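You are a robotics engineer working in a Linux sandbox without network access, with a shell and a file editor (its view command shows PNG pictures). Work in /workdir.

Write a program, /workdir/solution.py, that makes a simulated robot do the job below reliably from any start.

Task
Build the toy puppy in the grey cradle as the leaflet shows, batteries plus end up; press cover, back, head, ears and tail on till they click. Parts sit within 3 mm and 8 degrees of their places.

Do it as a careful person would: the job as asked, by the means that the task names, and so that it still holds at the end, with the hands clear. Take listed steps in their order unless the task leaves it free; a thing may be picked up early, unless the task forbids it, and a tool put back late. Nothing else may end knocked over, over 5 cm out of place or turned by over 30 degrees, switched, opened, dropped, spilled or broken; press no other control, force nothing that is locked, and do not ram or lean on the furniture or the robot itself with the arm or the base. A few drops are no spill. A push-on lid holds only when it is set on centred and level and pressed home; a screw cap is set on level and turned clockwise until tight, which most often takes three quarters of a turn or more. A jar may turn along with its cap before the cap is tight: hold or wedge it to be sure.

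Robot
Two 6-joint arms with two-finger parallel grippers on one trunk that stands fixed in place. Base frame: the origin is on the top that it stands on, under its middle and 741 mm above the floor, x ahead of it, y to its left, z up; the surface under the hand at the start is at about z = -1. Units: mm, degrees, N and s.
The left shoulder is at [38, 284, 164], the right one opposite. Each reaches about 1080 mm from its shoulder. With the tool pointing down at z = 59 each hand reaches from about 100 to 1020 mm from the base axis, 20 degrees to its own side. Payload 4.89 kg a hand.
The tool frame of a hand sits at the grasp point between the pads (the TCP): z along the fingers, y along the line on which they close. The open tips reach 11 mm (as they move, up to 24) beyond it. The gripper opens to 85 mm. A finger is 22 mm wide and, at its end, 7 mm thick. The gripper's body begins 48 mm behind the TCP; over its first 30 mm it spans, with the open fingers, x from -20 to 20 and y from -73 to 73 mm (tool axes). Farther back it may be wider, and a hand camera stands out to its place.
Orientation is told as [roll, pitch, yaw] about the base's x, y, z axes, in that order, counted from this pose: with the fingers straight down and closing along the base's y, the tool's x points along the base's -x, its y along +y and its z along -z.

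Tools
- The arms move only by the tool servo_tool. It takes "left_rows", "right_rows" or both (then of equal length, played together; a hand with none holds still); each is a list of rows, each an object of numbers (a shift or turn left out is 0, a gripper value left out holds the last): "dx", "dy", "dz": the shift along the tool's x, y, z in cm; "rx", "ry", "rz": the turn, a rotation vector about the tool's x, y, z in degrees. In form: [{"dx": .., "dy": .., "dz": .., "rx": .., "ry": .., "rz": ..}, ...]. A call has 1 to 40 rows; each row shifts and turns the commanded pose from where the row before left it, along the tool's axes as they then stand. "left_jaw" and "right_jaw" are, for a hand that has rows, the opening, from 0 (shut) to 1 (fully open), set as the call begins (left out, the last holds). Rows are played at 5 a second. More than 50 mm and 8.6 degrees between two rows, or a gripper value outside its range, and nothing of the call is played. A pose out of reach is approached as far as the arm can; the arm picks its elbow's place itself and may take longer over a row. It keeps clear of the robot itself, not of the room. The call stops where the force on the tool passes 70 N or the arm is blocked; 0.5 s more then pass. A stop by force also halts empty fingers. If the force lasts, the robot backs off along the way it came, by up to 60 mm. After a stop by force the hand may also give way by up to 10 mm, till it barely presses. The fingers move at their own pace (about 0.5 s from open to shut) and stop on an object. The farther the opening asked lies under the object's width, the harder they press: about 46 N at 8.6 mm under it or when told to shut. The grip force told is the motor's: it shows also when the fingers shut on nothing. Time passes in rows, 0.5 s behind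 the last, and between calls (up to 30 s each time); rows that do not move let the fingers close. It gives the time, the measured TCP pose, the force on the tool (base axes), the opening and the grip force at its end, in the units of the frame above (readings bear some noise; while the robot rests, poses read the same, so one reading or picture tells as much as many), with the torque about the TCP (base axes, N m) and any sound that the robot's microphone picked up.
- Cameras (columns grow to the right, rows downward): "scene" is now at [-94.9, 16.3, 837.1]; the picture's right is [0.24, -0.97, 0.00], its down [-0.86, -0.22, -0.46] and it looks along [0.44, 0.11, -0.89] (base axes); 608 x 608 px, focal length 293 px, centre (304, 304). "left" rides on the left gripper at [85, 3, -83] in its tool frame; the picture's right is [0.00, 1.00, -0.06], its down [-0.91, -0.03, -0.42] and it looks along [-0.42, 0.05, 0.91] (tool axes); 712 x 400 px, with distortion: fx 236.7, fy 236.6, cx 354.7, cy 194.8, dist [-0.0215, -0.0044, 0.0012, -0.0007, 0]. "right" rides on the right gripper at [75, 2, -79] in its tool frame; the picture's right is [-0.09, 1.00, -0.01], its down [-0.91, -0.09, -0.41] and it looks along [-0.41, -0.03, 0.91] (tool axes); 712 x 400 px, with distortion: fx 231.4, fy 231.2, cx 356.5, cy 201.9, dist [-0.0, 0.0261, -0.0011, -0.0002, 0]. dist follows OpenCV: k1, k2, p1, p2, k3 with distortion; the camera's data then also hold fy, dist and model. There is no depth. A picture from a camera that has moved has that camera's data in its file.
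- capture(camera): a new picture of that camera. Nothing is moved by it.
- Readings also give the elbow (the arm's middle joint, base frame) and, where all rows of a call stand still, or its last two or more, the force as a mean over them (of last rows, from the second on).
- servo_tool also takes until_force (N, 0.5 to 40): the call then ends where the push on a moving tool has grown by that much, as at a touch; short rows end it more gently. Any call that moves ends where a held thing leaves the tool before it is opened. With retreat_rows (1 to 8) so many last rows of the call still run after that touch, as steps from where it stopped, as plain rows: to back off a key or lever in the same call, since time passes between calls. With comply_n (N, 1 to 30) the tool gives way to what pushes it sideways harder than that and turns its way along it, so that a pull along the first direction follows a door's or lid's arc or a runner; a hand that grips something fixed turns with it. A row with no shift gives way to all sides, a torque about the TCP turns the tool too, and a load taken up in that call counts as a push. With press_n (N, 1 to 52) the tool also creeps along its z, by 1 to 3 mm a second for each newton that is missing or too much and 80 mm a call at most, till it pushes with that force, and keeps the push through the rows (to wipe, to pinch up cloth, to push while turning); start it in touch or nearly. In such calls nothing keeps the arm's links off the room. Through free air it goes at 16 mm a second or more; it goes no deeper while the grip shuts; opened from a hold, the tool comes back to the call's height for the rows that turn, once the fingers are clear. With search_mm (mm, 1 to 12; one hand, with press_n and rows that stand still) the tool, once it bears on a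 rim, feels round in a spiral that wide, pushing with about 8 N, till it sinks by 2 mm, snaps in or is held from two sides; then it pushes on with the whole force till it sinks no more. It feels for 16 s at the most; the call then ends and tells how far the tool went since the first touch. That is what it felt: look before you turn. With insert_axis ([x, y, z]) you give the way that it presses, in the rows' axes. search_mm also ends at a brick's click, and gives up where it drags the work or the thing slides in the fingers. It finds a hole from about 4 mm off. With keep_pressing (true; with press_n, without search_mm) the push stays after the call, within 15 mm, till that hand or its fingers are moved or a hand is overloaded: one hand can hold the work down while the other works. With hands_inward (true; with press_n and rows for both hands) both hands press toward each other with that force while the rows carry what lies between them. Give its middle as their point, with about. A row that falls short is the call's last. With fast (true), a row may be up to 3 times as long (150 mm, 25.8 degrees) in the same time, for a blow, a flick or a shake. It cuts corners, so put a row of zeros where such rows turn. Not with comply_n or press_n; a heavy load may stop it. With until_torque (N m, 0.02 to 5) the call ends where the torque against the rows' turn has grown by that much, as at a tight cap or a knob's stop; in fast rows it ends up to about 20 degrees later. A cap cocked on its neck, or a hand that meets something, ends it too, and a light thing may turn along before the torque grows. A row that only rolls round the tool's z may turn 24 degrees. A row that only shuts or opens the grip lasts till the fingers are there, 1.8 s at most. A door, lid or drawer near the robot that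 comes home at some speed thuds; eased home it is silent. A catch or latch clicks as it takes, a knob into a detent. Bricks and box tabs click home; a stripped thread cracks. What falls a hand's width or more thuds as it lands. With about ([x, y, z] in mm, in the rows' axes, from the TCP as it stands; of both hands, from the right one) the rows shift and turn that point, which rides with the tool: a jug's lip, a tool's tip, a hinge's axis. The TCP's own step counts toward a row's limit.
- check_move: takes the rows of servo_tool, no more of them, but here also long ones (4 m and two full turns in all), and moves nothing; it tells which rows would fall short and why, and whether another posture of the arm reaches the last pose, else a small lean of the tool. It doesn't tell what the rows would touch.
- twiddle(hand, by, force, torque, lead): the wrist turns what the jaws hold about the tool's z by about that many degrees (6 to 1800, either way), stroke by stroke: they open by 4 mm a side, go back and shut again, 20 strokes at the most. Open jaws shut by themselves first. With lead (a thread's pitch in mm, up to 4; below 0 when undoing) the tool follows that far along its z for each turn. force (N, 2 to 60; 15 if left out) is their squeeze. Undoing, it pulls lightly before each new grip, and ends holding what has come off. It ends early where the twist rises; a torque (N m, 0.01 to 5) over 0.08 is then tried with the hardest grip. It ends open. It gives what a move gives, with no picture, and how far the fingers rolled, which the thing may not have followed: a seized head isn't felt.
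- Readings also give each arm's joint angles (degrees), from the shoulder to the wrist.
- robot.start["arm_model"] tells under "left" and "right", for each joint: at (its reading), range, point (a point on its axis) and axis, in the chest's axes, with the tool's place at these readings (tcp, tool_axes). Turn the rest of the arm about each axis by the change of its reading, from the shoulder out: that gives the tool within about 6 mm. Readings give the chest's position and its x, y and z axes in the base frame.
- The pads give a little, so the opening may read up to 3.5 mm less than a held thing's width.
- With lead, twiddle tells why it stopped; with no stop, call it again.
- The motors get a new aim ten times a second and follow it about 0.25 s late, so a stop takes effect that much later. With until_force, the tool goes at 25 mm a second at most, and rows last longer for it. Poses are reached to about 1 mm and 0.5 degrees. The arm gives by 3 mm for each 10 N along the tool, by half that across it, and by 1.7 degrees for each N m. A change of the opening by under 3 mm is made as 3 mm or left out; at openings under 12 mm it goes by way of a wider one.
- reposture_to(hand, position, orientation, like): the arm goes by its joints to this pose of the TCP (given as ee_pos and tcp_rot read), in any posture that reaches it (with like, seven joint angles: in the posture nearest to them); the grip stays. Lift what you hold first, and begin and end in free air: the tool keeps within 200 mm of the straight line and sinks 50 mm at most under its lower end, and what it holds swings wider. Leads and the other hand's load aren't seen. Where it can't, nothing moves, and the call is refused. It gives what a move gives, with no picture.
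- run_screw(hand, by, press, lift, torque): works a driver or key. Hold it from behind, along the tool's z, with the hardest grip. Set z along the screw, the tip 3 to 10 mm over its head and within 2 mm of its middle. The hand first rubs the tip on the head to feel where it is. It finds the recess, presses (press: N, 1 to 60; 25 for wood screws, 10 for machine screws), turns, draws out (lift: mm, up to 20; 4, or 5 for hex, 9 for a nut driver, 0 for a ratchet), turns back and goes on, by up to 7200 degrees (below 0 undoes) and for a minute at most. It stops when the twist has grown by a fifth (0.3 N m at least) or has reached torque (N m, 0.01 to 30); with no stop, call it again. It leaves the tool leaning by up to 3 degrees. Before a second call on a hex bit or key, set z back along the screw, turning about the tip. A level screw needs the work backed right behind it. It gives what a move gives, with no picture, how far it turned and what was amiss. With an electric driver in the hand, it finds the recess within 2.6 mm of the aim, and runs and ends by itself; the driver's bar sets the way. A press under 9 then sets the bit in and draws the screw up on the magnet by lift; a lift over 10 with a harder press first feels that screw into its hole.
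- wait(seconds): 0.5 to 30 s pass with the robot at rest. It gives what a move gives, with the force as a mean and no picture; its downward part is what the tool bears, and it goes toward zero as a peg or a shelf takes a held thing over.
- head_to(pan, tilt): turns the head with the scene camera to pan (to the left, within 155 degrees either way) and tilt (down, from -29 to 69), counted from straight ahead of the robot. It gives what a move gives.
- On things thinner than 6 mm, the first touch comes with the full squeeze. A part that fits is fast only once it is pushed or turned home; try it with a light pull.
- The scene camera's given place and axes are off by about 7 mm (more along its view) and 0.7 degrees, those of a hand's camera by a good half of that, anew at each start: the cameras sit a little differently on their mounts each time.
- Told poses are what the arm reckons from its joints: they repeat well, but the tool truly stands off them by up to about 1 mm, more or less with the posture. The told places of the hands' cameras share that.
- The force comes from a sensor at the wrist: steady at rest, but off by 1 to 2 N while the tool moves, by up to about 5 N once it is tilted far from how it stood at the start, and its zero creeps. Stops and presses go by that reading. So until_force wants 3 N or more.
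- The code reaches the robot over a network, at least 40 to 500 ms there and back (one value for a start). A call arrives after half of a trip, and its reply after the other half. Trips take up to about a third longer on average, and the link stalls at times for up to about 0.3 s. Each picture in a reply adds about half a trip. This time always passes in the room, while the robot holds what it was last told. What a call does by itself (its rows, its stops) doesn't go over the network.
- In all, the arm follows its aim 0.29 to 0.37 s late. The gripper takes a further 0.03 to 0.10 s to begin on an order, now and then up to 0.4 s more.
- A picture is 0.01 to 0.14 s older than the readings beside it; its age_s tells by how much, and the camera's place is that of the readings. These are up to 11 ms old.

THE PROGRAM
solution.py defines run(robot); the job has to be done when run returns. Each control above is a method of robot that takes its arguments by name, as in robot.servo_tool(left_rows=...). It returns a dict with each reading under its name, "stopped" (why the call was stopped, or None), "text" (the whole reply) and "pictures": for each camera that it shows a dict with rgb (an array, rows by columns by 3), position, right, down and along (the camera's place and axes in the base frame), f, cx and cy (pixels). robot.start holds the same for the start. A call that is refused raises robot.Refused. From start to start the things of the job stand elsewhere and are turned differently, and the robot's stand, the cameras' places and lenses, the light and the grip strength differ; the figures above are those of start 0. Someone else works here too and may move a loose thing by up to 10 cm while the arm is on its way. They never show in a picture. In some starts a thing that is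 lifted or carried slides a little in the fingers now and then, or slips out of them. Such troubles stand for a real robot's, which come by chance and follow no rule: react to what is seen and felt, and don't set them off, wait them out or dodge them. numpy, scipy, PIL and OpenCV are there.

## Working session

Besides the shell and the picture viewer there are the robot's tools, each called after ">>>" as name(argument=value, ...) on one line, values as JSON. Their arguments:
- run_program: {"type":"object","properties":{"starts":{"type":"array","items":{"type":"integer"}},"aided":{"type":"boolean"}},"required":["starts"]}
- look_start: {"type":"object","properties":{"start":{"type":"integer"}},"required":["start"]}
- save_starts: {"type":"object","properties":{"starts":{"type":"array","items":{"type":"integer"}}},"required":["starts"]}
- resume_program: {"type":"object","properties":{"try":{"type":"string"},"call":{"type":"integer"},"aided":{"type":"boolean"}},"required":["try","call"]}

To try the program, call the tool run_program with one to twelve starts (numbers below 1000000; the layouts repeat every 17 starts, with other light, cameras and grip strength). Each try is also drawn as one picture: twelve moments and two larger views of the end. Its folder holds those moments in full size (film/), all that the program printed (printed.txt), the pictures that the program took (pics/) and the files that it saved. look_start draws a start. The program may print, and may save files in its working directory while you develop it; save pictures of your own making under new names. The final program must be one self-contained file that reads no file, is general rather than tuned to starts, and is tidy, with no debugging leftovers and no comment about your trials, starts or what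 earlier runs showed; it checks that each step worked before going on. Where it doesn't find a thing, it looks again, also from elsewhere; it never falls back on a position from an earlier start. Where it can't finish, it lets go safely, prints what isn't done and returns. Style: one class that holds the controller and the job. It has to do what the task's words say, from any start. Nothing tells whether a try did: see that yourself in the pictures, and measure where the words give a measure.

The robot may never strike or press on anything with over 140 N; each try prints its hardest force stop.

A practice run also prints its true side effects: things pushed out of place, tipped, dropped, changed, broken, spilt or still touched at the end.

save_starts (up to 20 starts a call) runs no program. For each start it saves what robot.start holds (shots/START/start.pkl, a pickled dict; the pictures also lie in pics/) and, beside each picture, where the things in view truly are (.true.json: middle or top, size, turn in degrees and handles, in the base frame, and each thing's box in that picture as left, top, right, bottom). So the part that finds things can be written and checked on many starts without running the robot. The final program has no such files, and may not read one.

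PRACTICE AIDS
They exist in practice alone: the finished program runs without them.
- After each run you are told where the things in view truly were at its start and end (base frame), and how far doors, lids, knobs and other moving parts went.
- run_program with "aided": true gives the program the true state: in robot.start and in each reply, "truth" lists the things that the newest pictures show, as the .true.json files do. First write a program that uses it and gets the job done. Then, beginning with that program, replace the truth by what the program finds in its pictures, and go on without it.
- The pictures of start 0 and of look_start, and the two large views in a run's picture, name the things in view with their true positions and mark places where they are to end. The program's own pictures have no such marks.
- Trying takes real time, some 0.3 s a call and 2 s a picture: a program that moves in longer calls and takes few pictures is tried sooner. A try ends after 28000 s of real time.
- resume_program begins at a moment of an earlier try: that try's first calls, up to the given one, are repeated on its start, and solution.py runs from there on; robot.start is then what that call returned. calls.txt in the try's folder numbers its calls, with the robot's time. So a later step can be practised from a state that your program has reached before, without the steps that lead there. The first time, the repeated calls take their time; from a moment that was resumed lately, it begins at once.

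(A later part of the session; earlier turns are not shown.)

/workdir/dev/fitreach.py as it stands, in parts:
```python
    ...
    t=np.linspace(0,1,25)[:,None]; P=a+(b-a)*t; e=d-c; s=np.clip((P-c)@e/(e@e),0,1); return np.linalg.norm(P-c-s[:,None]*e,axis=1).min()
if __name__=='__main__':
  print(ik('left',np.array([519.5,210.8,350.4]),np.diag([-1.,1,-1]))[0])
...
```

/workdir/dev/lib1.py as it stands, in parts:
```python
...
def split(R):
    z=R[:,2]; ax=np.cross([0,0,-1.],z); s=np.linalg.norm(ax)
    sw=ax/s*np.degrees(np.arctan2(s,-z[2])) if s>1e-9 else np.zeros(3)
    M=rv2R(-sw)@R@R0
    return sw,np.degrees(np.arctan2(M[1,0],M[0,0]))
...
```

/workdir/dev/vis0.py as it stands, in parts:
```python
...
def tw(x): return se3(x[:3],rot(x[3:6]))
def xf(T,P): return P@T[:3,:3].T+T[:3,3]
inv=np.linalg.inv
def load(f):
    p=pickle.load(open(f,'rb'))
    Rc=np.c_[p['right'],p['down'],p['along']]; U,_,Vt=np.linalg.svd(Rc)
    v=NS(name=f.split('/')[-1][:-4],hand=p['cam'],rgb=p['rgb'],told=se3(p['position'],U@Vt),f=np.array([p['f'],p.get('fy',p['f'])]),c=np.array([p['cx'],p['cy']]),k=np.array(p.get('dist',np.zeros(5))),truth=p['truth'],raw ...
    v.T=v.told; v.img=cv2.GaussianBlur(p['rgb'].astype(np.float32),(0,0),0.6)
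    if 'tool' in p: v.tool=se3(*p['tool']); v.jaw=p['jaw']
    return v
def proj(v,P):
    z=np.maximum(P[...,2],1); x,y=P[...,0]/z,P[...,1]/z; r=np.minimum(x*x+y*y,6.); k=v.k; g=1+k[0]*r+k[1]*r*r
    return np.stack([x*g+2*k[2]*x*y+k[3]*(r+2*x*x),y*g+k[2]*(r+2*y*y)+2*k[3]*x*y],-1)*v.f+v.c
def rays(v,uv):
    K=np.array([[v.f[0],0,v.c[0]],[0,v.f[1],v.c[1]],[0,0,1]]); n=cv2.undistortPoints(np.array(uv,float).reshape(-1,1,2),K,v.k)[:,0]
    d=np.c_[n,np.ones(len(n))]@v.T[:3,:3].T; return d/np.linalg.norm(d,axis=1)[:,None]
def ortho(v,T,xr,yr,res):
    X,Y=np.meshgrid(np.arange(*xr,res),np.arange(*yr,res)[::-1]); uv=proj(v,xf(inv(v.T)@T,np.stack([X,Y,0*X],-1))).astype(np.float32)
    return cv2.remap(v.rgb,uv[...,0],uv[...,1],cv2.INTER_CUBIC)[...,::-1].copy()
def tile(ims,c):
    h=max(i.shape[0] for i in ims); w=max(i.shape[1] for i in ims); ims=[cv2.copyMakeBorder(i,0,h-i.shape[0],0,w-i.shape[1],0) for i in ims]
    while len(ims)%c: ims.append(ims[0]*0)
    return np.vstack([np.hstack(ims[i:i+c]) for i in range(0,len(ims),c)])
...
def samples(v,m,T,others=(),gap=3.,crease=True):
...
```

```bash
cd /workdir && cat dev/vis0.py && cat dev/t2.py && cat dev/mont.py
```

```text
import numpy as np, cv2, pickle, glob
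from types import SimpleNamespace as NS
from scipy.spatial.transform import Rotation as Rot
def se3(p=(0,0,0),R=np.eye(3)):
    T=np.eye(4); T[:3,:3]=R; T[:3,3]=p; return T
def rot(v): return cv2.Rodrigues(np.radians(np.array(v,float)))[0]
def tw(x): return se3(x[:3],rot(x[3:6]))
def xf(T,P): return P@T[:3,:3].T+T[:3,3]
inv=np.linalg.inv
def load(f):
    p=pickle.load(open(f,'rb'))
    Rc=np.c_[p['right'],p['down'],p['along']]; U,_,Vt=np.linalg.svd(Rc)
    v=NS(name=f.split('/')[-1][:-4],hand=p['cam'],rgb=p['rgb'],told=se3(p['position'],U@Vt),f=np.array([p['f'],p.get('fy',p['f'])]),c=np.array([p['cx'],p['cy']]),k=np.array(p.get('dist',np.zeros(5))),truth=p['truth'],raw=p)
    v.T=v.told; v.img=cv2.GaussianBlur(p['rgb'].astype(np.float32),(0,0),0.6)
    if 'tool' in p: v.tool=se3(*p['tool']); v.jaw=p['jaw']
    return v
def proj(v,P):
    z=np.maximum(P[...,2],1); x,y=P[...,0]/z,P[...,1]/z; r=np.minimum(x*x+y*y,6.); k=v.k; g=1+k[0]*r+k[1]*r*r
    return np.stack([x*g+2*k[2]*x*y+k[3]*(r+2*x*x),y*g+k[2]*(r+2*y*y)+2*k[3]*x*y],-1)*v.f+v.c
def rays(v,uv):
    K=np.array([[v.f[0],0,v.c[0]],[0,v.f[1],v.c[1]],[0,0,1]]); n=cv2.undistortPoints(np.array(uv,float).reshape(-1,1,2),K,v.k)[:,0]
    d=np.c_[n,np.ones(len(n))]@v.T[:3,:3].T; return d/np.linalg.norm(d,axis=1)[:,None]
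def ortho(v,T,xr,yr,res):
    X,Y=np.meshgrid(np.arange(*xr,res),np.arange(*yr,res)[::-1]); uv=proj(v,xf(inv(v.T)@T,np.stack([X,Y,0*X],-1))).astype(np.float32)
    return cv2.remap(v.rgb,uv[...,0],uv[...,1],cv2.INTER_CUBIC)[...,::-1].copy()
def tile(ims,c):
    h=max(i.shape[0] for i in ims); w=max(i.shape[1] for i in ims); ims=[cv2.copyMakeBorder(i,0,h-i.shape[0],0,w-i.shape[1],0) for i in ims]
    while len(ims)%c: ims.append(ims[0]*0)
    return np.vstack([np.hstack(ims[i:i+c]) for i in range(0,len(ims),c)])
# ---- meshes
def loft(rings,mat,caps=(True,True)):
    rings=np.array(rings,float); m,n=rings.shape[:2]; V=list(rings.reshape(-1,3)); F=[];M=[]
    mats=[mat]*(m-1) if isinstance(mat,str) else mat
    for j in range(m-1):
        for i in range(n):
            a,b=j*n+i,j*n+(i+1)%n; F+=[(a,b,b+n),(a,b+n,a+n)]; M+=[mats[j]]*2
    for j,c in ((0,caps[0]),(m-1,caps[1])):
        if c:
            V.append(rings[j].mean(0))
            for i in range(n):
                a,b=j*n+i,j*n+(i+1)%n; F.append((a,b,len(V)-1) if j else (b,a,len(V)-1)); M.append(c if isinstance(c,str) else mats[min(j,m-2)])
    return np.array(V),np.array(F),M
def rect(x0,x1,y0,y1,z): return [(x0,y0,z),(x1,y0,z),(x1,y1,z),(x0,y1,z)]
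def box(x0,x1,y0,y1,z0,z1,mat): return loft([rect(x0,x1,y0,y1,z0),rect(x0,x1,y0,y1,z1)],mat)
def oval(a,b,z,x=0,y=0,e=2,n=20):
    t=np.arange(n)*2*np.pi/n; c,s=np.cos(t),np.sin(t); r=(abs(c)**e+abs(s)**e)**(-1/e)
    return np.c_[x+a*r*c,y+b*r*s,z+0*t]
def rrect(a,b,r,z,x=0,y=0,n=5):
    return [(x+sx*(a-r)+r*np.cos(t),y+sy*(b-r)+r*np.sin(t),z) for q,(sx,sy) in enumerate(((1,1),(-1,1),(-1,-1),(1,-1))) for t in (q+np.linspace(0,1,n))*np.pi/2]
def moved(p,x): return xf(tw(x),p[0]),p[1],p[2]
def verts(pieces): return np.vstack([p[0] for p in pieces])
def mesh(pieces):
    off=np.cumsum([0]+[len(p[0]) for p in pieces]); V=verts(pieces); F=np.vstack([p[1]+o for p,o in zip(pieces,off)]); M=np.array(sum([p[2] for p in pieces],[]))
    N=np.cross(V[F[:,1]]-V[F[:,0]],V[F[:,2]]-V[F[:,0]]); N/=np.linalg.norm(N,axis=1)[:,None]+1e-12
    d={(f[i],f[(i+1)%3]):j for j,f in enumerate(F.tolist()) for i in range(3)}
    E=np.array([(a,b,j,d[b,a]) for (a,b),j in d.items() if a<b and (b,a) in d])
    cs=(N[E[:,2]]*N[E[:,3]]).sum(1); mark=(cs<0.80)|(M[E[:,2]]!=M[E[:,3]]); keep=(cs<0.99999)|mark
    return NS(V=V,F=F,N=N,M=M,E=E[keep],mark=mark[keep],D=(N*V[F[:,0]]).sum(1))
def ext(w): return 11+np.sqrt(57.15**2-(w/2-6)**2)-43.97
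def gripper(w):
    e=ext(w); h=w/2
    f=[box(-12,12,h-.7,h+9,e-39,e+1,'k'),loft([rect(-21,21,10,75,-60),rect(-21,21,h-1,h+30,e-45),rect(-15,15,h-1,h+26,e-34),rect(-9,9,h+4,h+16,e-3)],'k')]
    return mesh(f+[moved(p,[0,0,0,0,0,180]) for p in f]+[box(-22,22,-45,45,-80,-48,'k')])
def tris(m,C):
    eye=inv(C)[:3,3]; T=xf(C,m.V)[m.F[m.N@eye>m.D]]; return T[(T[:,:,2]>5).all(1)]
def depth(T,q):
    """nearest depth and triangle along normalised rays q"""
    p=T[:,:,:2]/T[:,:,2:]; idx=np.nonzero((p.max(1)>q.min(0)).all(1)&(p.min(1)<q.max(0)).all(1)&(abs(np.linalg.det(T))>1e-6))[0]
    if not len(idx): return np.full(len(q),1e9),np.full(len(q),-1)
    A=inv(T[idx]).astype(np.float32); Q=np.c_[q,np.ones(len(q))].astype(np.float32)
    a,b,c=(Q@A[:,:,i].T for i in range(3)); w=np.where((a>=0)&(b>=0)&(c>=0),a+b+c,1e-9); j=w.argmax(1); w=w[np.arange(len(q)),j]
    return 1/w,np.where(w>1e-8,idx[j],-1)
def samples(v,m,T,others=(),gap=3.,crease=True):
    C=inv(v.T)@T; eye=inv(C)[:3,3]; fr=m.N@eye>m.D; a,b=fr[m.E[:,2]],fr[m.E[:,3]]
    sel=(a!=b)|(a&b&m.mark&crease); E=m.E[sel].copy(); sw=~a[sel]; E[sw]=E[sw][:,[1,0,3,2]]; cont=(a!=b)[sel]
    Vc=xf(C,m.V); uv=proj(v,Vc); L=np.minimum(np.linalg.norm(uv[E[:,0]]-uv[E[:,1]],axis=1),500); cum=np.r_[0,np.cumsum(L)]
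    s=np.arange(gap/2,cum[-1],gap); i=np.searchsorted(cum,s)-1; t=((s-cum[i])/L[i]); E=E[i]; cont=cont[i]
    za,zb=np.maximum(Vc[E[:,0],2],1),np.maximum(Vc[E[:,1],2],1); t=(t*za/(t*za+(1-t)*zb))[:,None]
    P=Vc[E[:,0]]*(1-t)+Vc[E[:,1]]*t; d=Vc[E[:,1]]-Vc[E[:,0]]; d/=np.linalg.norm(d,axis=1)[:,None]; u=proj(v,P); g=proj(v,P+d*.05)-u; g/=np.linalg.norm(g,axis=1)[:,None]+1e-12
    n=np.c_[-g[:,1],g[:,0]]; H,W=v.rgb.shape[:2]
    ok=(P[:,2]>20)&(u>4).all(1)&(u<[W-5,H-5]).all(1)&(np.hypot(P[:,0],P[:,1])<1.7*P[:,2])
    if ok.any():
        q=P[:,:2]/np.maximum(P[:,2:],1); own=tris(m,C); k=np.nonzero(ok)[0]
        ok[k]&=depth(own,q[k]+n[k]*.3/v.f)[0]>P[k,2]-1.5
        oth=[tris(mo,inv(v.T)@To) for mo,To in others]
        if hasattr(v,'tool'):
            if not hasattr(v,'grip'): v.grip=gripper(v.jaw)
            oth.append(tris(v.grip,inv(v.T)@v.tool))
        if oth:
            oth=np.vstack(oth)
            for sg in (-2,2): ok[k]&=depth(oth,q[k]+n[k]*sg/v.f)[0]>P[k,2]-4
    return NS(a=E[ok,0],b=E[ok,1],t=t[ok],u=u[ok],n=n[ok],cont=cont[ok],mat=m.M[E[ok,2]])
def peaks(v,S,L,K=3):
    ts=np.arange(-L-1,L+1.01,.5); g=np.c_[S.n[:,1],-S.n[:,0]]; pr=0
    for o in (-1,0,1):
        uv=(S.u[:,None]+o*g[:,None]+ts[:,None]*S.n[:,None]).astype(np.float32); pr=pr+cv2.remap(v.img,uv[...,0],uv[...,1],cv2.INTER_CUBIC,borderMode=cv2.BORDER_REPLICATE)/3
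    d=pr[:,2:]-pr[:,:-2]; lum=d.mean(2,keepdims=True); s=np.sqrt(lum[...,0]**2+1.5*((d-lum)**2).sum(2))
    l,c,r=s[:,:-2],s[:,1:-1],s[:,2:]; pk=np.where((c>l)&(c>=r),c,0); pos=ts[2:-2]+.25*(l-r)/np.minimum(l-2*c+r,-1e-6)
    j=np.argsort(-pk,axis=1)[:,:K]; S.pos=np.take_along_axis(pos,j,1); S.str=np.take_along_axis(pk,j,1); S.pos[S.str==0]=99
def fit(items,x0,sig,setup,sched=((6,3),(3,1.2),(2,.6)),verbose=True,crease=True,gap=3.):
    """items: (view,key); setup(x)->({key:(pieces,T)}, [camT])"""
    x=np.array(x0,float); sig=np.array(sig,float); free=np.nonzero(sig>0)[0]
    def apply(x):
        O=setup(x); return {k:(verts(p) if isinstance(p,list) else p.V,T) for k,(p,T) in O.items()}
    for L,sc in sched:
        O=setup(x); cache={}; Ms={k:(cache.setdefault(id(p),None) or cache.__setitem__(id(p),mesh(p) if isinstance(p,list) else p) or cache[id(p)],T) for k,(p,T) in O.items()}; SS=[]
        for v,k,oth in items:
            S=samples(v,*Ms[k],[Ms[o] for o in oth],crease=crease,gap=gap)
            if len(S.u): peaks(v,S,L); SS.append((v,k,S))
        def offs(x):
            O=apply(x); return np.concatenate([((proj(v,xf(inv(v.T)@O[k][1],O[k][0][S.a]*(1-S.t)+O[k][0][S.b]*S.t))-S.u)*S.n).sum(1) for v,k,S in SS])
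        pos=np.vstack([S.pos for _,_,S in SS]); st=np.vstack([S.str for _,_,S in SS]); q=st**2/(st**2+4**2)*np.minimum(1,st/(.5*st.max(1,keepdims=True)+1e-6))
        o0=offs(x); J=np.stack([(offs(x+np.eye(len(x))[i]*min(sig[i],1)*.01)-o0)/(min(sig[i],1)*.01) for i in free],1); dx=np.zeros(len(free))
        for it in range(8):
            r=pos-(o0+J@dx)[:,None]; w=q/(1+(r/sc)**2)**2; j=w.argmax(1); r=r[np.arange(len(j)),j]; w=w.max(1)
            Hs=J.T@(J*w[:,None])+np.diag(1/sig[free]**2); dx+=np.linalg.solve(Hs,J.T@(w*r)-(x[free]+dx-np.array(x0)[free])/sig[free]**2)
        x[free]+=dx
        if verbose: print('L',L,'n',len(r),'w %.2f'%w.mean(),'rms %.2f'%np.sqrt((w*r*r).sum()/w.sum()))
    k0=0
    for v,k,S in SS: S.r=r[k0:k0+len(S.u)]; S.w=w[k0:k0+len(S.u)]; k0+=len(S.u)
    sd=np.zeros(len(x)); sd[free]=np.sqrt(np.diag(inv(Hs)))
    return x,sd,SS
def overlay(v,objs,size=460,others=(),gam=.75,pad=10,gap=2.,crop=None,draw=True):
    U=[samples(v,m,T,[o for o in objs if o[1] is not T]+list(others),gap=gap) for m,T in objs]; u=np.vstack([S.u for S in U])
    if not len(u): return np.zeros((size,size,3),np.uint8)
    c=(u.max(0)+u.min(0))/2; h=(u.max(0)-u.min(0)).max()/2+pad
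    if crop is not None:
        P=xf(inv(v.T),np.array(crop[0],float)); c=proj(v,P); h=crop[1]*v.f[0]/P[2]
    k=-size/2/h
    im=cv2.warpAffine((255*(v.rgb[...,::-1]/255.)**gam).astype(np.uint8),np.array([[k,0,size/2-k*c[0]],[0,k,size/2-k*c[1]]]),(size,size),flags=cv2.INTER_CUBIC)
    if draw:
      for S in U:
        for p,ct in zip((S.u-c)*k+size/2,S.cont): cv2.circle(im,(int(p[0]*16),int(p[1]*16)),10,(0,0,255) if ct else (255,0,255),-1,cv2.LINE_AA,4)
    cv2.putText(im,v.name,(3,12),0,.4,(0,255,255),1); return im
import sys; sys.path.insert(0,'dev')
from vis0 import *
np.set_printoptions(precision=2,suppress=True,linewidth=180)
V=[load(f) for f in sorted(glob.glob('runs/008_start14/s*cradle.pkl'))]
P=dict(a=102,b=54,t=5,ra=98,rb=14.5,rh=46,sa=12,sb=38,sh=44,e0=88,e1=96,ew=12,eh=62,ec=3,ed=4,g0=31,g1=37,gw=12,gh=60,gc=3,gd=4)
def guide(x0,x1,w,z0,z1,c,d): return loft([rect(x0,x1,-w,w,z0),rect(x0,x1,-w,w,z1-d),rect(x0+c,x1,-w,w,z1)],'w')
def cradle(p):
    p=NS(**dict(zip(P,p))); e=guide(p.e0,p.e1,p.ew,p.rh,p.eh,p.ec,p.ed); g=guide(p.g0,p.g1,p.gw,p.sh,p.gh,p.gc,p.gd)
    return [box(-p.a,p.a,-p.b,p.b,-p.t,0,'g'),box(-p.ra,p.ra,-p.rb,p.rb,0,p.rh,'g'),box(-p.sa,p.sa,-p.sb,p.sb,0,p.sh,'g'),e,moved(e,[0,0,0,0,0,180]),moved(g,[0,0,0,0,0,90]),moved(g,[0,0,0,0,0,-90])]
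for v in V: v.f0=v.f; v.c0=v.c
def setup(x):
    for v in V:
        c=x[6:15] if v.hand=='right' else x[15:24]
        v.T=v.tool@tw(c)@inv(v.tool)@v.told; v.f=v.f0*(1+c[6]/100); v.c=v.c0+c[7:9]
    return {'c':(cradle(x[24:]),se3(x[:3],rot([x[3],x[4],0])@rot([0,0,x[5]])))}
x=np.r_[310,-74,-2,0,0,94.5,np.zeros(18),list(P.values())]
cs=[4,4,4,.5,.5,.5,0,0,0]
items=[(v,'c',[]) for v in V]
x,sd,SS=fit(items,x,np.r_[9,9,9,0,0,5,cs,cs,np.ones(len(P))*.3],setup,((14,8),(10,5),(6,3),(5,2)))
x,sd,SS=fit(items,x,np.r_[9,9,9,0,0,5,cs,cs,np.ones(len(P))*2],setup,((5,2),(4,1.5),(3,1),(2,.6)))
print(x[:24]); 
x1=x
cs=[4,4,4,.5,.5,.5,1,2,2]
x,sd,SS=fit(items,x,np.r_[9,9,9,1,1,5,cs,cs,np.ones(len(P))*2],setup,((3,1),(2,.6),(2,.6)))
print(x[:24],sd[:24]); print(dict(zip(P,x[24:].round(2).tolist())))
pickle.dump(x,open('dev/c14.pk','wb'))
p,T=setup(x)['c']; m=mesh(p)
for v in V:
    y,sd,S=fit([(v,'c',[])],np.zeros(6),[2,2,2,0,0,1],lambda y:{'c':(m,se3(y[:3])@T@tw([0,0,0,*y[3:]]))},((3,1),(2,.5)),verbose=False)
    print(v.name,y[[0,1,2,5]],'%.2f'%np.sqrt((S[0][2].w*S[0][2].r**2).sum()/S[0][2].w.sum()),np.array(v.raw['q']).round(),(inv(v.tool)@v.told)[:3,3])
cv2.imwrite('v/a.png',tile([overlay(V[i],[(m,T)],600) for i in (1,4,7,12,22,30)],3))
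import sys,pickle,cv2,numpy as np,glob,argparse
ap=argparse.ArgumentParser(); ap.add_argument('f',nargs='+'); ap.add_argument('-s',type=float,default=1); ap.add_argument('-c',type=int,default=2); ap.add_argument('-r',action='store_true'); ap.add_argument('-o',default='v/a.png'); ap.add_argument('-b',default=None); ap.add_argument('-g',type=float,default=1)
a=ap.parse_args(); ims=[]
for f in a.f:
    im=pickle.load(open(f,'rb'))['rgb'][...,::-1] if f.endswith('pkl') else cv2.imread(f)
    if a.b: x0,y0,x1,y1=map(int,a.b.split(',')); im=im[y0:y1,x0:x1]
    if a.r: im=im[::-1,::-1]
    im=(255*(im/255.)**a.g).astype(np.uint8)
    im=cv2.resize(im,None,fx=a.s,fy=a.s,interpolation=cv2.INTER_CUBIC if a.s>1 else cv2.INTER_AREA)
    cv2.putText(im,f.split('/')[-1][:-4],(3,14),0,.5,(0,255,255),1); ims.append(im)
while len(ims)%a.c: ims.append(ims[0]*0)
cv2.imwrite(a.o,np.vstack([np.hstack(ims[i:i+a.c]) for i in range(0,len(ims),a.c)]))
```

```bash
cd /workdir && ls runs/009_start14 | head -250 | tr '\n' ' ' && sed -n '/^def run/,$p' solution.py
```

```text
calls.txt film film.png pics printed.txt s000_traybattery.pkl s001_traybattery.pkl s002_gripbattery.pkl s003_liftbattery.pkl s004_overbattery.pkl s005_mbattery.pkl s006_mbattery.pkl s007_mbattery.pkl s008_mbattery.pkl s009_mbattery.pkl s010_mbattery.pkl s011_mbattery.pkl s012_mbattery.pkl s013_mbattery.pkl s014_mbattery.pkl s015_mbattery.pkl s016_mbattery.pkl s017_mbattery.pkl s018_mbattery.pkl s019_mbattery.pkl s020_mbattery.pkl s021_mbattery.pkl s022_retbattery.pkl s023_trayleg.pkl s024_trayleg.pkl s025_gripleg.pkl s026_liftleg.pkl s027_overleg.pkl s028_mleg.pkl s029_mleg.pkl s030_mleg.pkl s031_mleg.pkl s032_mleg.pkl s033_mleg.pkl s034_mleg.pkl s035_mleg.pkl s036_mleg.pkl s037_mleg.pkl s038_mleg.pkl s039_mleg.pkl s040_mleg.pkl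 s041_mleg.pkl s042_mleg.pkl s043_mleg.pkl s044_mleg.pkl s045_retleg.pkl s046_traycollar.pkl s047_traycollar.pkl s048_gripcollar.pkl s049_liftcollar.pkl s050_overcollar.pkl s051_traycover.pkl s052_traycover.pkl s053_gripcover.pkl s054_liftcover.pkl s055_overcover.pkl s056_mcover.pkl s057_mcover.pkl s058_mcover.pkl s059_mcover.pkl s060_mcover.pkl s061_mcover.pkl s062_mcover.pkl s063_mcover.pkl s064_mcover.pkl s065_mcover.pkl s066_mcover.pkl s067_mcover.pkl s068_mcover.pkl s069_mcover.pkl s070_mcover.pkl s071_mcover.pkl s072_mcover.pkl s073_retcover.pkl s074_trayear.pkl s075_trayear.pkl s076_gripear.pkl s077_liftear.pkl s078_overear.pkl s079_mear.pkl s080_mear.pkl s081_mear.pkl s082_mear.pkl s083_mear.pkl s084_mear.pkl s085_mear.pkl s086_mear.pkl s087_mear.pkl s088_mear.pkl s089_mear.pkl s090_mear.pkl s091_mear.pkl s092_mear.pkl s093_mear.pkl s094_mear.pkl s095_mear.pkl s096_retear.pkl s097_traytail.pkl s098_traytail.pkl s099_griptail.pkl s100_lifttail.pkl s101_overtail.pkl s102_mtail.pkl s103_mtail.pkl s104_mtail.pkl s105_mtail.pkl s106_mtail.pkl s107_mtail.pkl s108_mtail.pkl s109_mtail.pkl s110_mtail.pkl s111_mtail.pkl s112_mtail.pkl s113_mtail.pkl s114_mtail.pkl s115_mtail.pkl s116_mtail.pkl s117_mtail.pkl s118_mtail.pkl s119_rettail.pkl s120_trayhead.pkl s121_trayhead.pkl s122_griphead.pkl s123_lifthead.pkl s124_overhead.pkl s125_mhead.pkl s126_mhead.pkl s127_mhead.pkl s128_mhead.pkl s129_mhead.pkl s130_mhead.pkl s131_mhead.pkl s132_mhead.pkl s133_mhead.pkl s134_mhead.pkl s135_mhead.pkl s136_mhead.pkl s137_mhead.pkl s138_mhead.pkl s139_mhead.pkl s140_mhead.pkl s141_mhead.pkl s142_rethead.pkl s143_traygearbox.pkl s144_traygearbox.pkl s145_gripgearbox.pkl s146_liftgearbox.pkl s147_overgearbox.pkl s148_mgearbox.pkl s149_mgearbox.pkl s150_mgearbox.pkl s151_mgearbox.pkl s152_mgearbox.pkl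 s153_mgearbox.pkl s154_mgearbox.pkl s155_mgearbox.pkl s156_mgearbox.pkl s157_mgearbox.pkl s158_mgearbox.pkl s159_mgearbox.pkl s160_mgearbox.pkl s161_mgearbox.pkl s162_mgearbox.pkl s163_mgearbox.pkl s164_mgearbox.pkl s165_retgearbox.pkl s166_trayback.pkl s167_trayback.pkl s168_gripback.pkl s169_liftback.pkl s170_overback.pkl s171_mback.pkl s172_mback.pkl s173_mback.pkl s174_mback.pkl s175_mback.pkl s176_mback.pkl s177_mback.pkl s178_mback.pkl s179_mback.pkl s180_mback.pkl s181_mback.pkl s182_mback.pkl s183_mback.pkl s184_mback.pkl s185_mback.pkl s186_mback.pkl s187_mback.pkl s188_retback.pkl s189_traybelly.pkl s190_traybelly.pkl s191_gripbelly.pkl s192_liftbelly.pkl s193_overbelly.pkl s194_mbelly.pkl s195_mbelly.pkl s196_mbelly.pkl s197_mbelly.pkl s198_mbelly.pkl s199_mbelly.pkl s200_mbelly.pkl s201_mbelly.pkl s202_mbelly.pkl s203_mbelly.pkl s204_mbelly.pkl s205_mbelly.pkl s206_mbelly.pkl s207_mbelly.pkl s208_mbelly.pkl s209_mbelly.pkl s210_mbelly.pkl solution.py def run(robot):
    b=B(robot); t0=time.time()
    C=np.array([309.5,-73.9,38.6]); CY=94.7
    b.go('left',[400,0,380],R0); b.go('left',[300,300,600],rz(-20)@R0); b.go('left',[130,240,620],rz(-45)@R0); b.go('left',[20,240,620],rz(-70)@R0)
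    h='right'
    b.go(h,[400,-600,350],R0); b.go(h,[400,-100,300],R0)
    jobs=[('green battery',0,0,32,30,0,0),('left leg',1,0,55,40,0,0),('red collar',0,0,2,50,0,0),('battery cover',0,90,5,38,0,0),('brown ear',1,90,5,30,0,0),('puppy tail',0,0,3,35,0,0),('puppy head',0,0,10,75,11,0),('tested gearbox',0,90,45,60,0,0),('back shell',0,0,30,80,0,0),('belly shell',0,0,18,80,0,0)]
    for name,i,dy,tip,op,off,_ in jobs:
        find=lambda:[t for t in b.truth if t['name']==name][i]
        nm=name.split()[-1] if 'shell' not in name else name.split()[0]
        b.truth=robot.start['truth']
        for k in range(2):
            t=find(); c=np.array(t['centre'])+rz(t['yaw'])@[off,0,0]; yaw=(t['yaw']+dy)%180
            if yaw>150: yaw-=180
            R=rz(yaw)@R0
            b.go(h,[c[0],c[1],150],R,jaw=op); b.shot(h,'tray'+nm)
        w=min(t['size'][:2]); dz=tip+ext(w); z=t['foot_top_z'][0]+dz; H=t['size'][2]
        b.go(h,[c[0],c[1],z],R,step=10,until_force=8)
        b.jaw(h,0); b.shot(h,'grip'+nm)
        b.go(h,[c[0],c[1],z+100],R,step=20); b.shot(h,'lift'+nm)
        b.go(h,C+[0,0,dz+55],rz(CY)@R0,step=30); b.shot(h,'over'+nm)
        if b.st[h+'_grip_width']<3: b.go(h,C+[0,0,180]); continue
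        b.go(h,C+[0,0,dz-1],step=3,until_force=4); pp=b.cmd[h][0]
        b.jaw(h,85); b.go(h,C+[0,0,180])
        big=w>38
        for az in (180,135,90,45,0,-45,-90,-125):
            for el,up in ((60,15),(25,15)) if az not in (0,90) else ((88,15),(60,15),(25,15)):
                b.view(h,C+[0,0,H/2],150 if 'shell' in name else 120 if H>50 else 85,az+CY-90,el,'m'+nm,up,zmin=max(C[2]+H+6,62) if el>30 else max(C[2]+H*.9,62))
            b.go(h,b.cmd[h][0]+[0,0,40],v=False)
        b.go(h,C+[0,0,180],rz(CY)@R0,jaw=op)
        if 'belly' in name: break
        b.go(h,pp+[0,0,40]);b.go(h,pp,step=10,until_force=8); b.jaw(h,0); b.go(h,C+[0,0,dz+55],step=20)
        b.go(h,[c[0],c[1],z+100],R,step=30); b.shot(h,'ret'+nm)
        b.go(h,[c[0],c[1],z-1],R,step=5,until_force=4)
        b.jaw(h,op)
        b.go(h,[c[0],c[1],160],R)
    print(time.time()-t0)
```

View /workdir/start0/pics/000_scene.png

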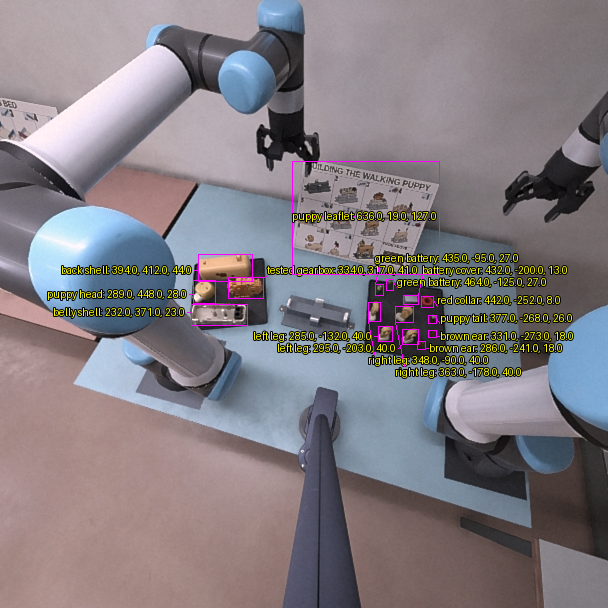

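```bash
cd /workdir && cat > dev/ds.py <<'E'
import sys; sys.path.insert(0,'dev')
from vis0 import *
np.set_printoptions(precision=2,suppress=True,linewidth=180)
CAL={'right':[3.88,0.52,-2.27,-0.11,-0.21,-0.47],'left':[-3.74,2.12,7.61,0.08,-0.09,-0.23]}
def L9(name,run='runs/009_start14'):
    V=[load(f) for f in sorted(glob.glob(run+'/s*_%s.pkl'%name))]
    for v in V: v.T=v.tool@tw(CAL[v.hand])@inv(v.tool)@v.told
    return V
def crop(v,c,r,size=400,gam=.75,upright=True):
    # virtual pinhole camera looking at c, z up
    e=v.T[:3,3]; d=np.array(c,float)-e; D=np.linalg.norm(d); d/=D
    x=np.cross(d,[0,0,1.]); 
    if np.linalg.norm(x)<.25: x=-v.T[:3,0]; x=x-d*(x@d)
    x/=np.linalg.norm(x); y=np.cross(d,x)
    U,W=np.meshgrid(np.linspace(-r,r,size),np.linspace(-r,r,size)); P=np.array(c)+U[...,None]*x+W[...,None]*y
    uv=proj(v,xf(inv(v.T),P)).astype(np.float32)
    im=cv2.remap((255*(v.rgb[...,::-1]/255.)**gam).astype(np.uint8),uv[...,0],uv[...,1],cv2.INTER_CUBIC)
    def to(u):
        q=rays(v,u); q=q*(D/(q@d))[:,None]+e-c; return (np.c_[q@x,q@y]/r+1)*(size-1)/2
    cv2.putText(im,v.name,(3,12),0,.4,(0,255,255),1)
    return im,to
def ov(v,c,r,objs,size=400,others=(),gam=.75,gap=2.):
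    im,to=crop(v,c,r,size,gam)
    for m,T in objs:
        S=samples(v,m,T,[o for o in objs if o[1] is not T]+list(others),gap=gap)
        if len(S.u):
            for p,ct in zip(to(S.u),S.cont): cv2.circle(im,(int(p[0]*16),int(p[1]*16)),10,(0,0,255) if ct else (255,0,255),-1,cv2.LINE_AA,4)
    return im
CEN=dict(battery=(310,-74,65,30),leg=(308,-74,79,46),cover=(309,-74,49,28),ear=(309,-73,55,22),tail=(309,-75,63,30),head=(309,-86,66,48),gearbox=(308,-75,80,68),back=(309,-73,82,95),belly=(309,-74,60,95))
if __name__=='__main__':
    n=sys.argv[1]; V=L9('m'+n); c=CEN[n]; idx=[int(a) for a in sys.argv[4].split(',')] if len(sys.argv)>4 else range(len(V))
    cv2.imwrite(sys.argv[5] if len(sys.argv)>5 else 'v/a.png',tile([crop(V[i],c[:3],c[3],int(sys.argv[2]))[0] for i in idx],int(sys.argv[3])))
E
python3 dev/ds.py belly 640 3 0,2,4,6,9,14
```

```text
(no output)
```

View /workdir/v/a.png

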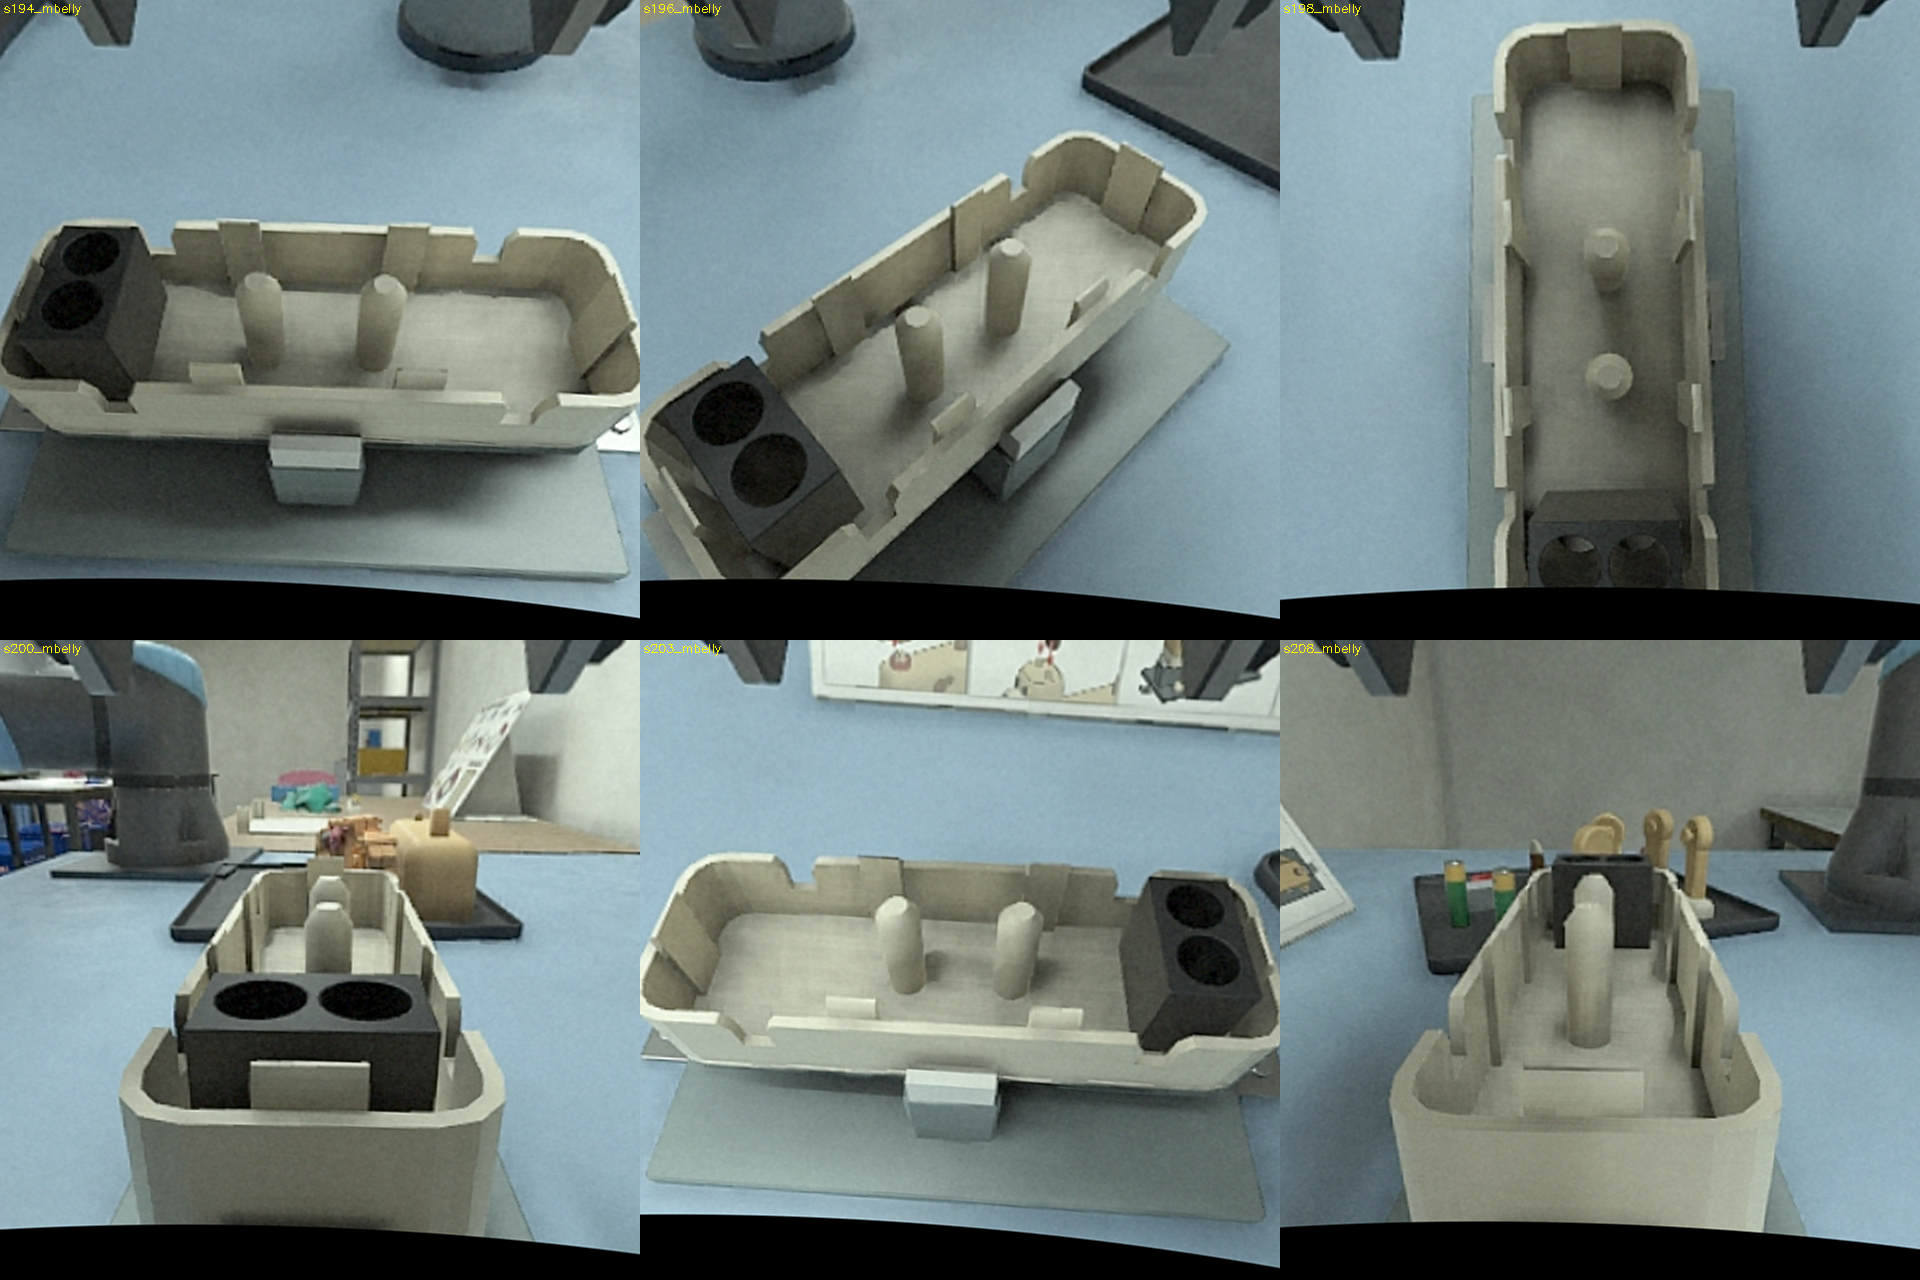

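```bash
cd /workdir && cat >> dev/ds.py <<'E'
K14=174/170
def grid(v,T,xr,yr,res,step=10,gam=.75):
    im=ortho(v,T,xr,yr,res); im=(255*(im/255.)**gam).astype(np.uint8); o=im.copy(); H,W=im.shape[:2]
    for x in np.arange(np.ceil(xr[0]/step)*step,xr[1],step):
        u=int(round((x-xr[0])/res)); cv2.line(o,(u,0),(u,H),(255,255,0) if x else (0,0,255),1)
    for y in np.arange(np.ceil(yr[0]/step)*step,yr[1],step):
        u=int(round(H-1-(y-yr[0])/res)); cv2.line(o,(0,u),(W,u),(255,255,0) if y else (0,0,255),1)
    im=cv2.addWeighted(im,.7,o,.3,0)
    for x in np.arange(np.ceil(xr[0]/step)*step,xr[1],step): cv2.putText(im,'%d'%x,(int((x-xr[0])/res)-8,H-3),0,.38,(0,255,255),1)
    for y in np.arange(np.ceil(yr[0]/step)*step,yr[1],step): cv2.putText(im,'%d'%y,(0,int(H-(y-yr[0])/res)+4),0,.38,(0,255,255),1)
    cv2.putText(im,v.name,(30,12),0,.4,(0,255,255),1)
    return im
def frame(x,y,z,yaw,k=K14): return se3((x,y,z),rot([0,0,yaw])*k)
def PZ(z): return se3((0,0,z))
def PY(y): return se3((0,y,0),rot([90,0,0]))
def PX(x): return se3((x,0,0),np.array([[0,0,1],[1,0,0],[0,1,0.]]))
E
cat > /tmp/a.py <<'E'
import sys; sys.path.insert(0,'dev')
from ds import *
V=L9('mbelly'); T=frame(309.4,-73.9,38.6,94.7)
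ims=[grid(V[8],T@PZ(34),(-95,95),(-36,36),.2),grid(V[9],T@PZ(34),(-95,95),(-36,36),.2),grid(V[8],T@PZ(41.5),(-95,95),(-36,36),.2),grid(V[0],T@PZ(41.5),(-95,95),(-36,36),.2),
grid(V[10],T@PY(-29),(-95,95),(-10,62),.2),grid(V[1],T@PY(29),(-95,95),(-10,62),.2)]
cv2.imwrite('v/a.png',tile(ims,2))
E
python3 /tmp/a.py
```

```text
(no output)
```

View /workdir/v/a.png

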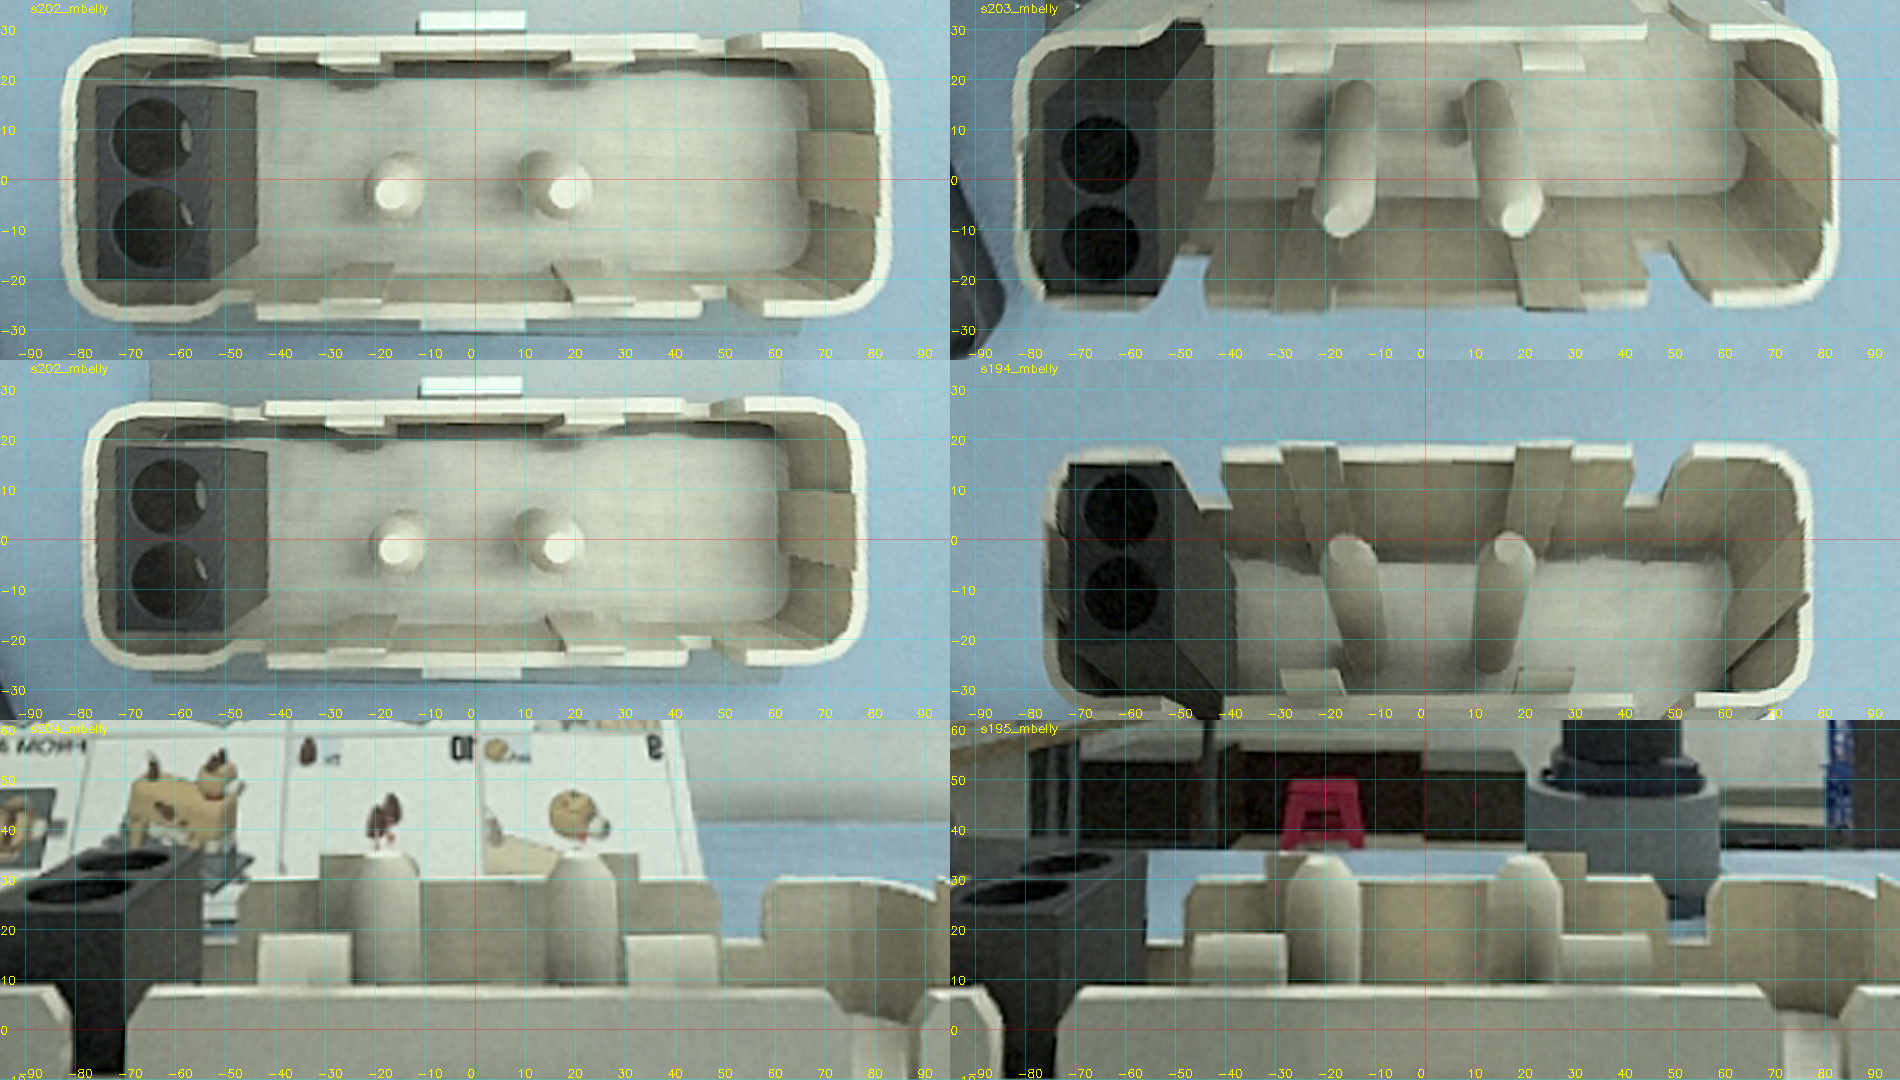

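```bash
cd /workdir && python3 dev/ds.py gearbox 480 4 0,1,2,4,5,6,8,9,10,12,13,14 && python3 dev/ds.py leg 380 5 0,1,3,4,6,8,9,10,12,14 v/b.png
```

```text
(no output)
```

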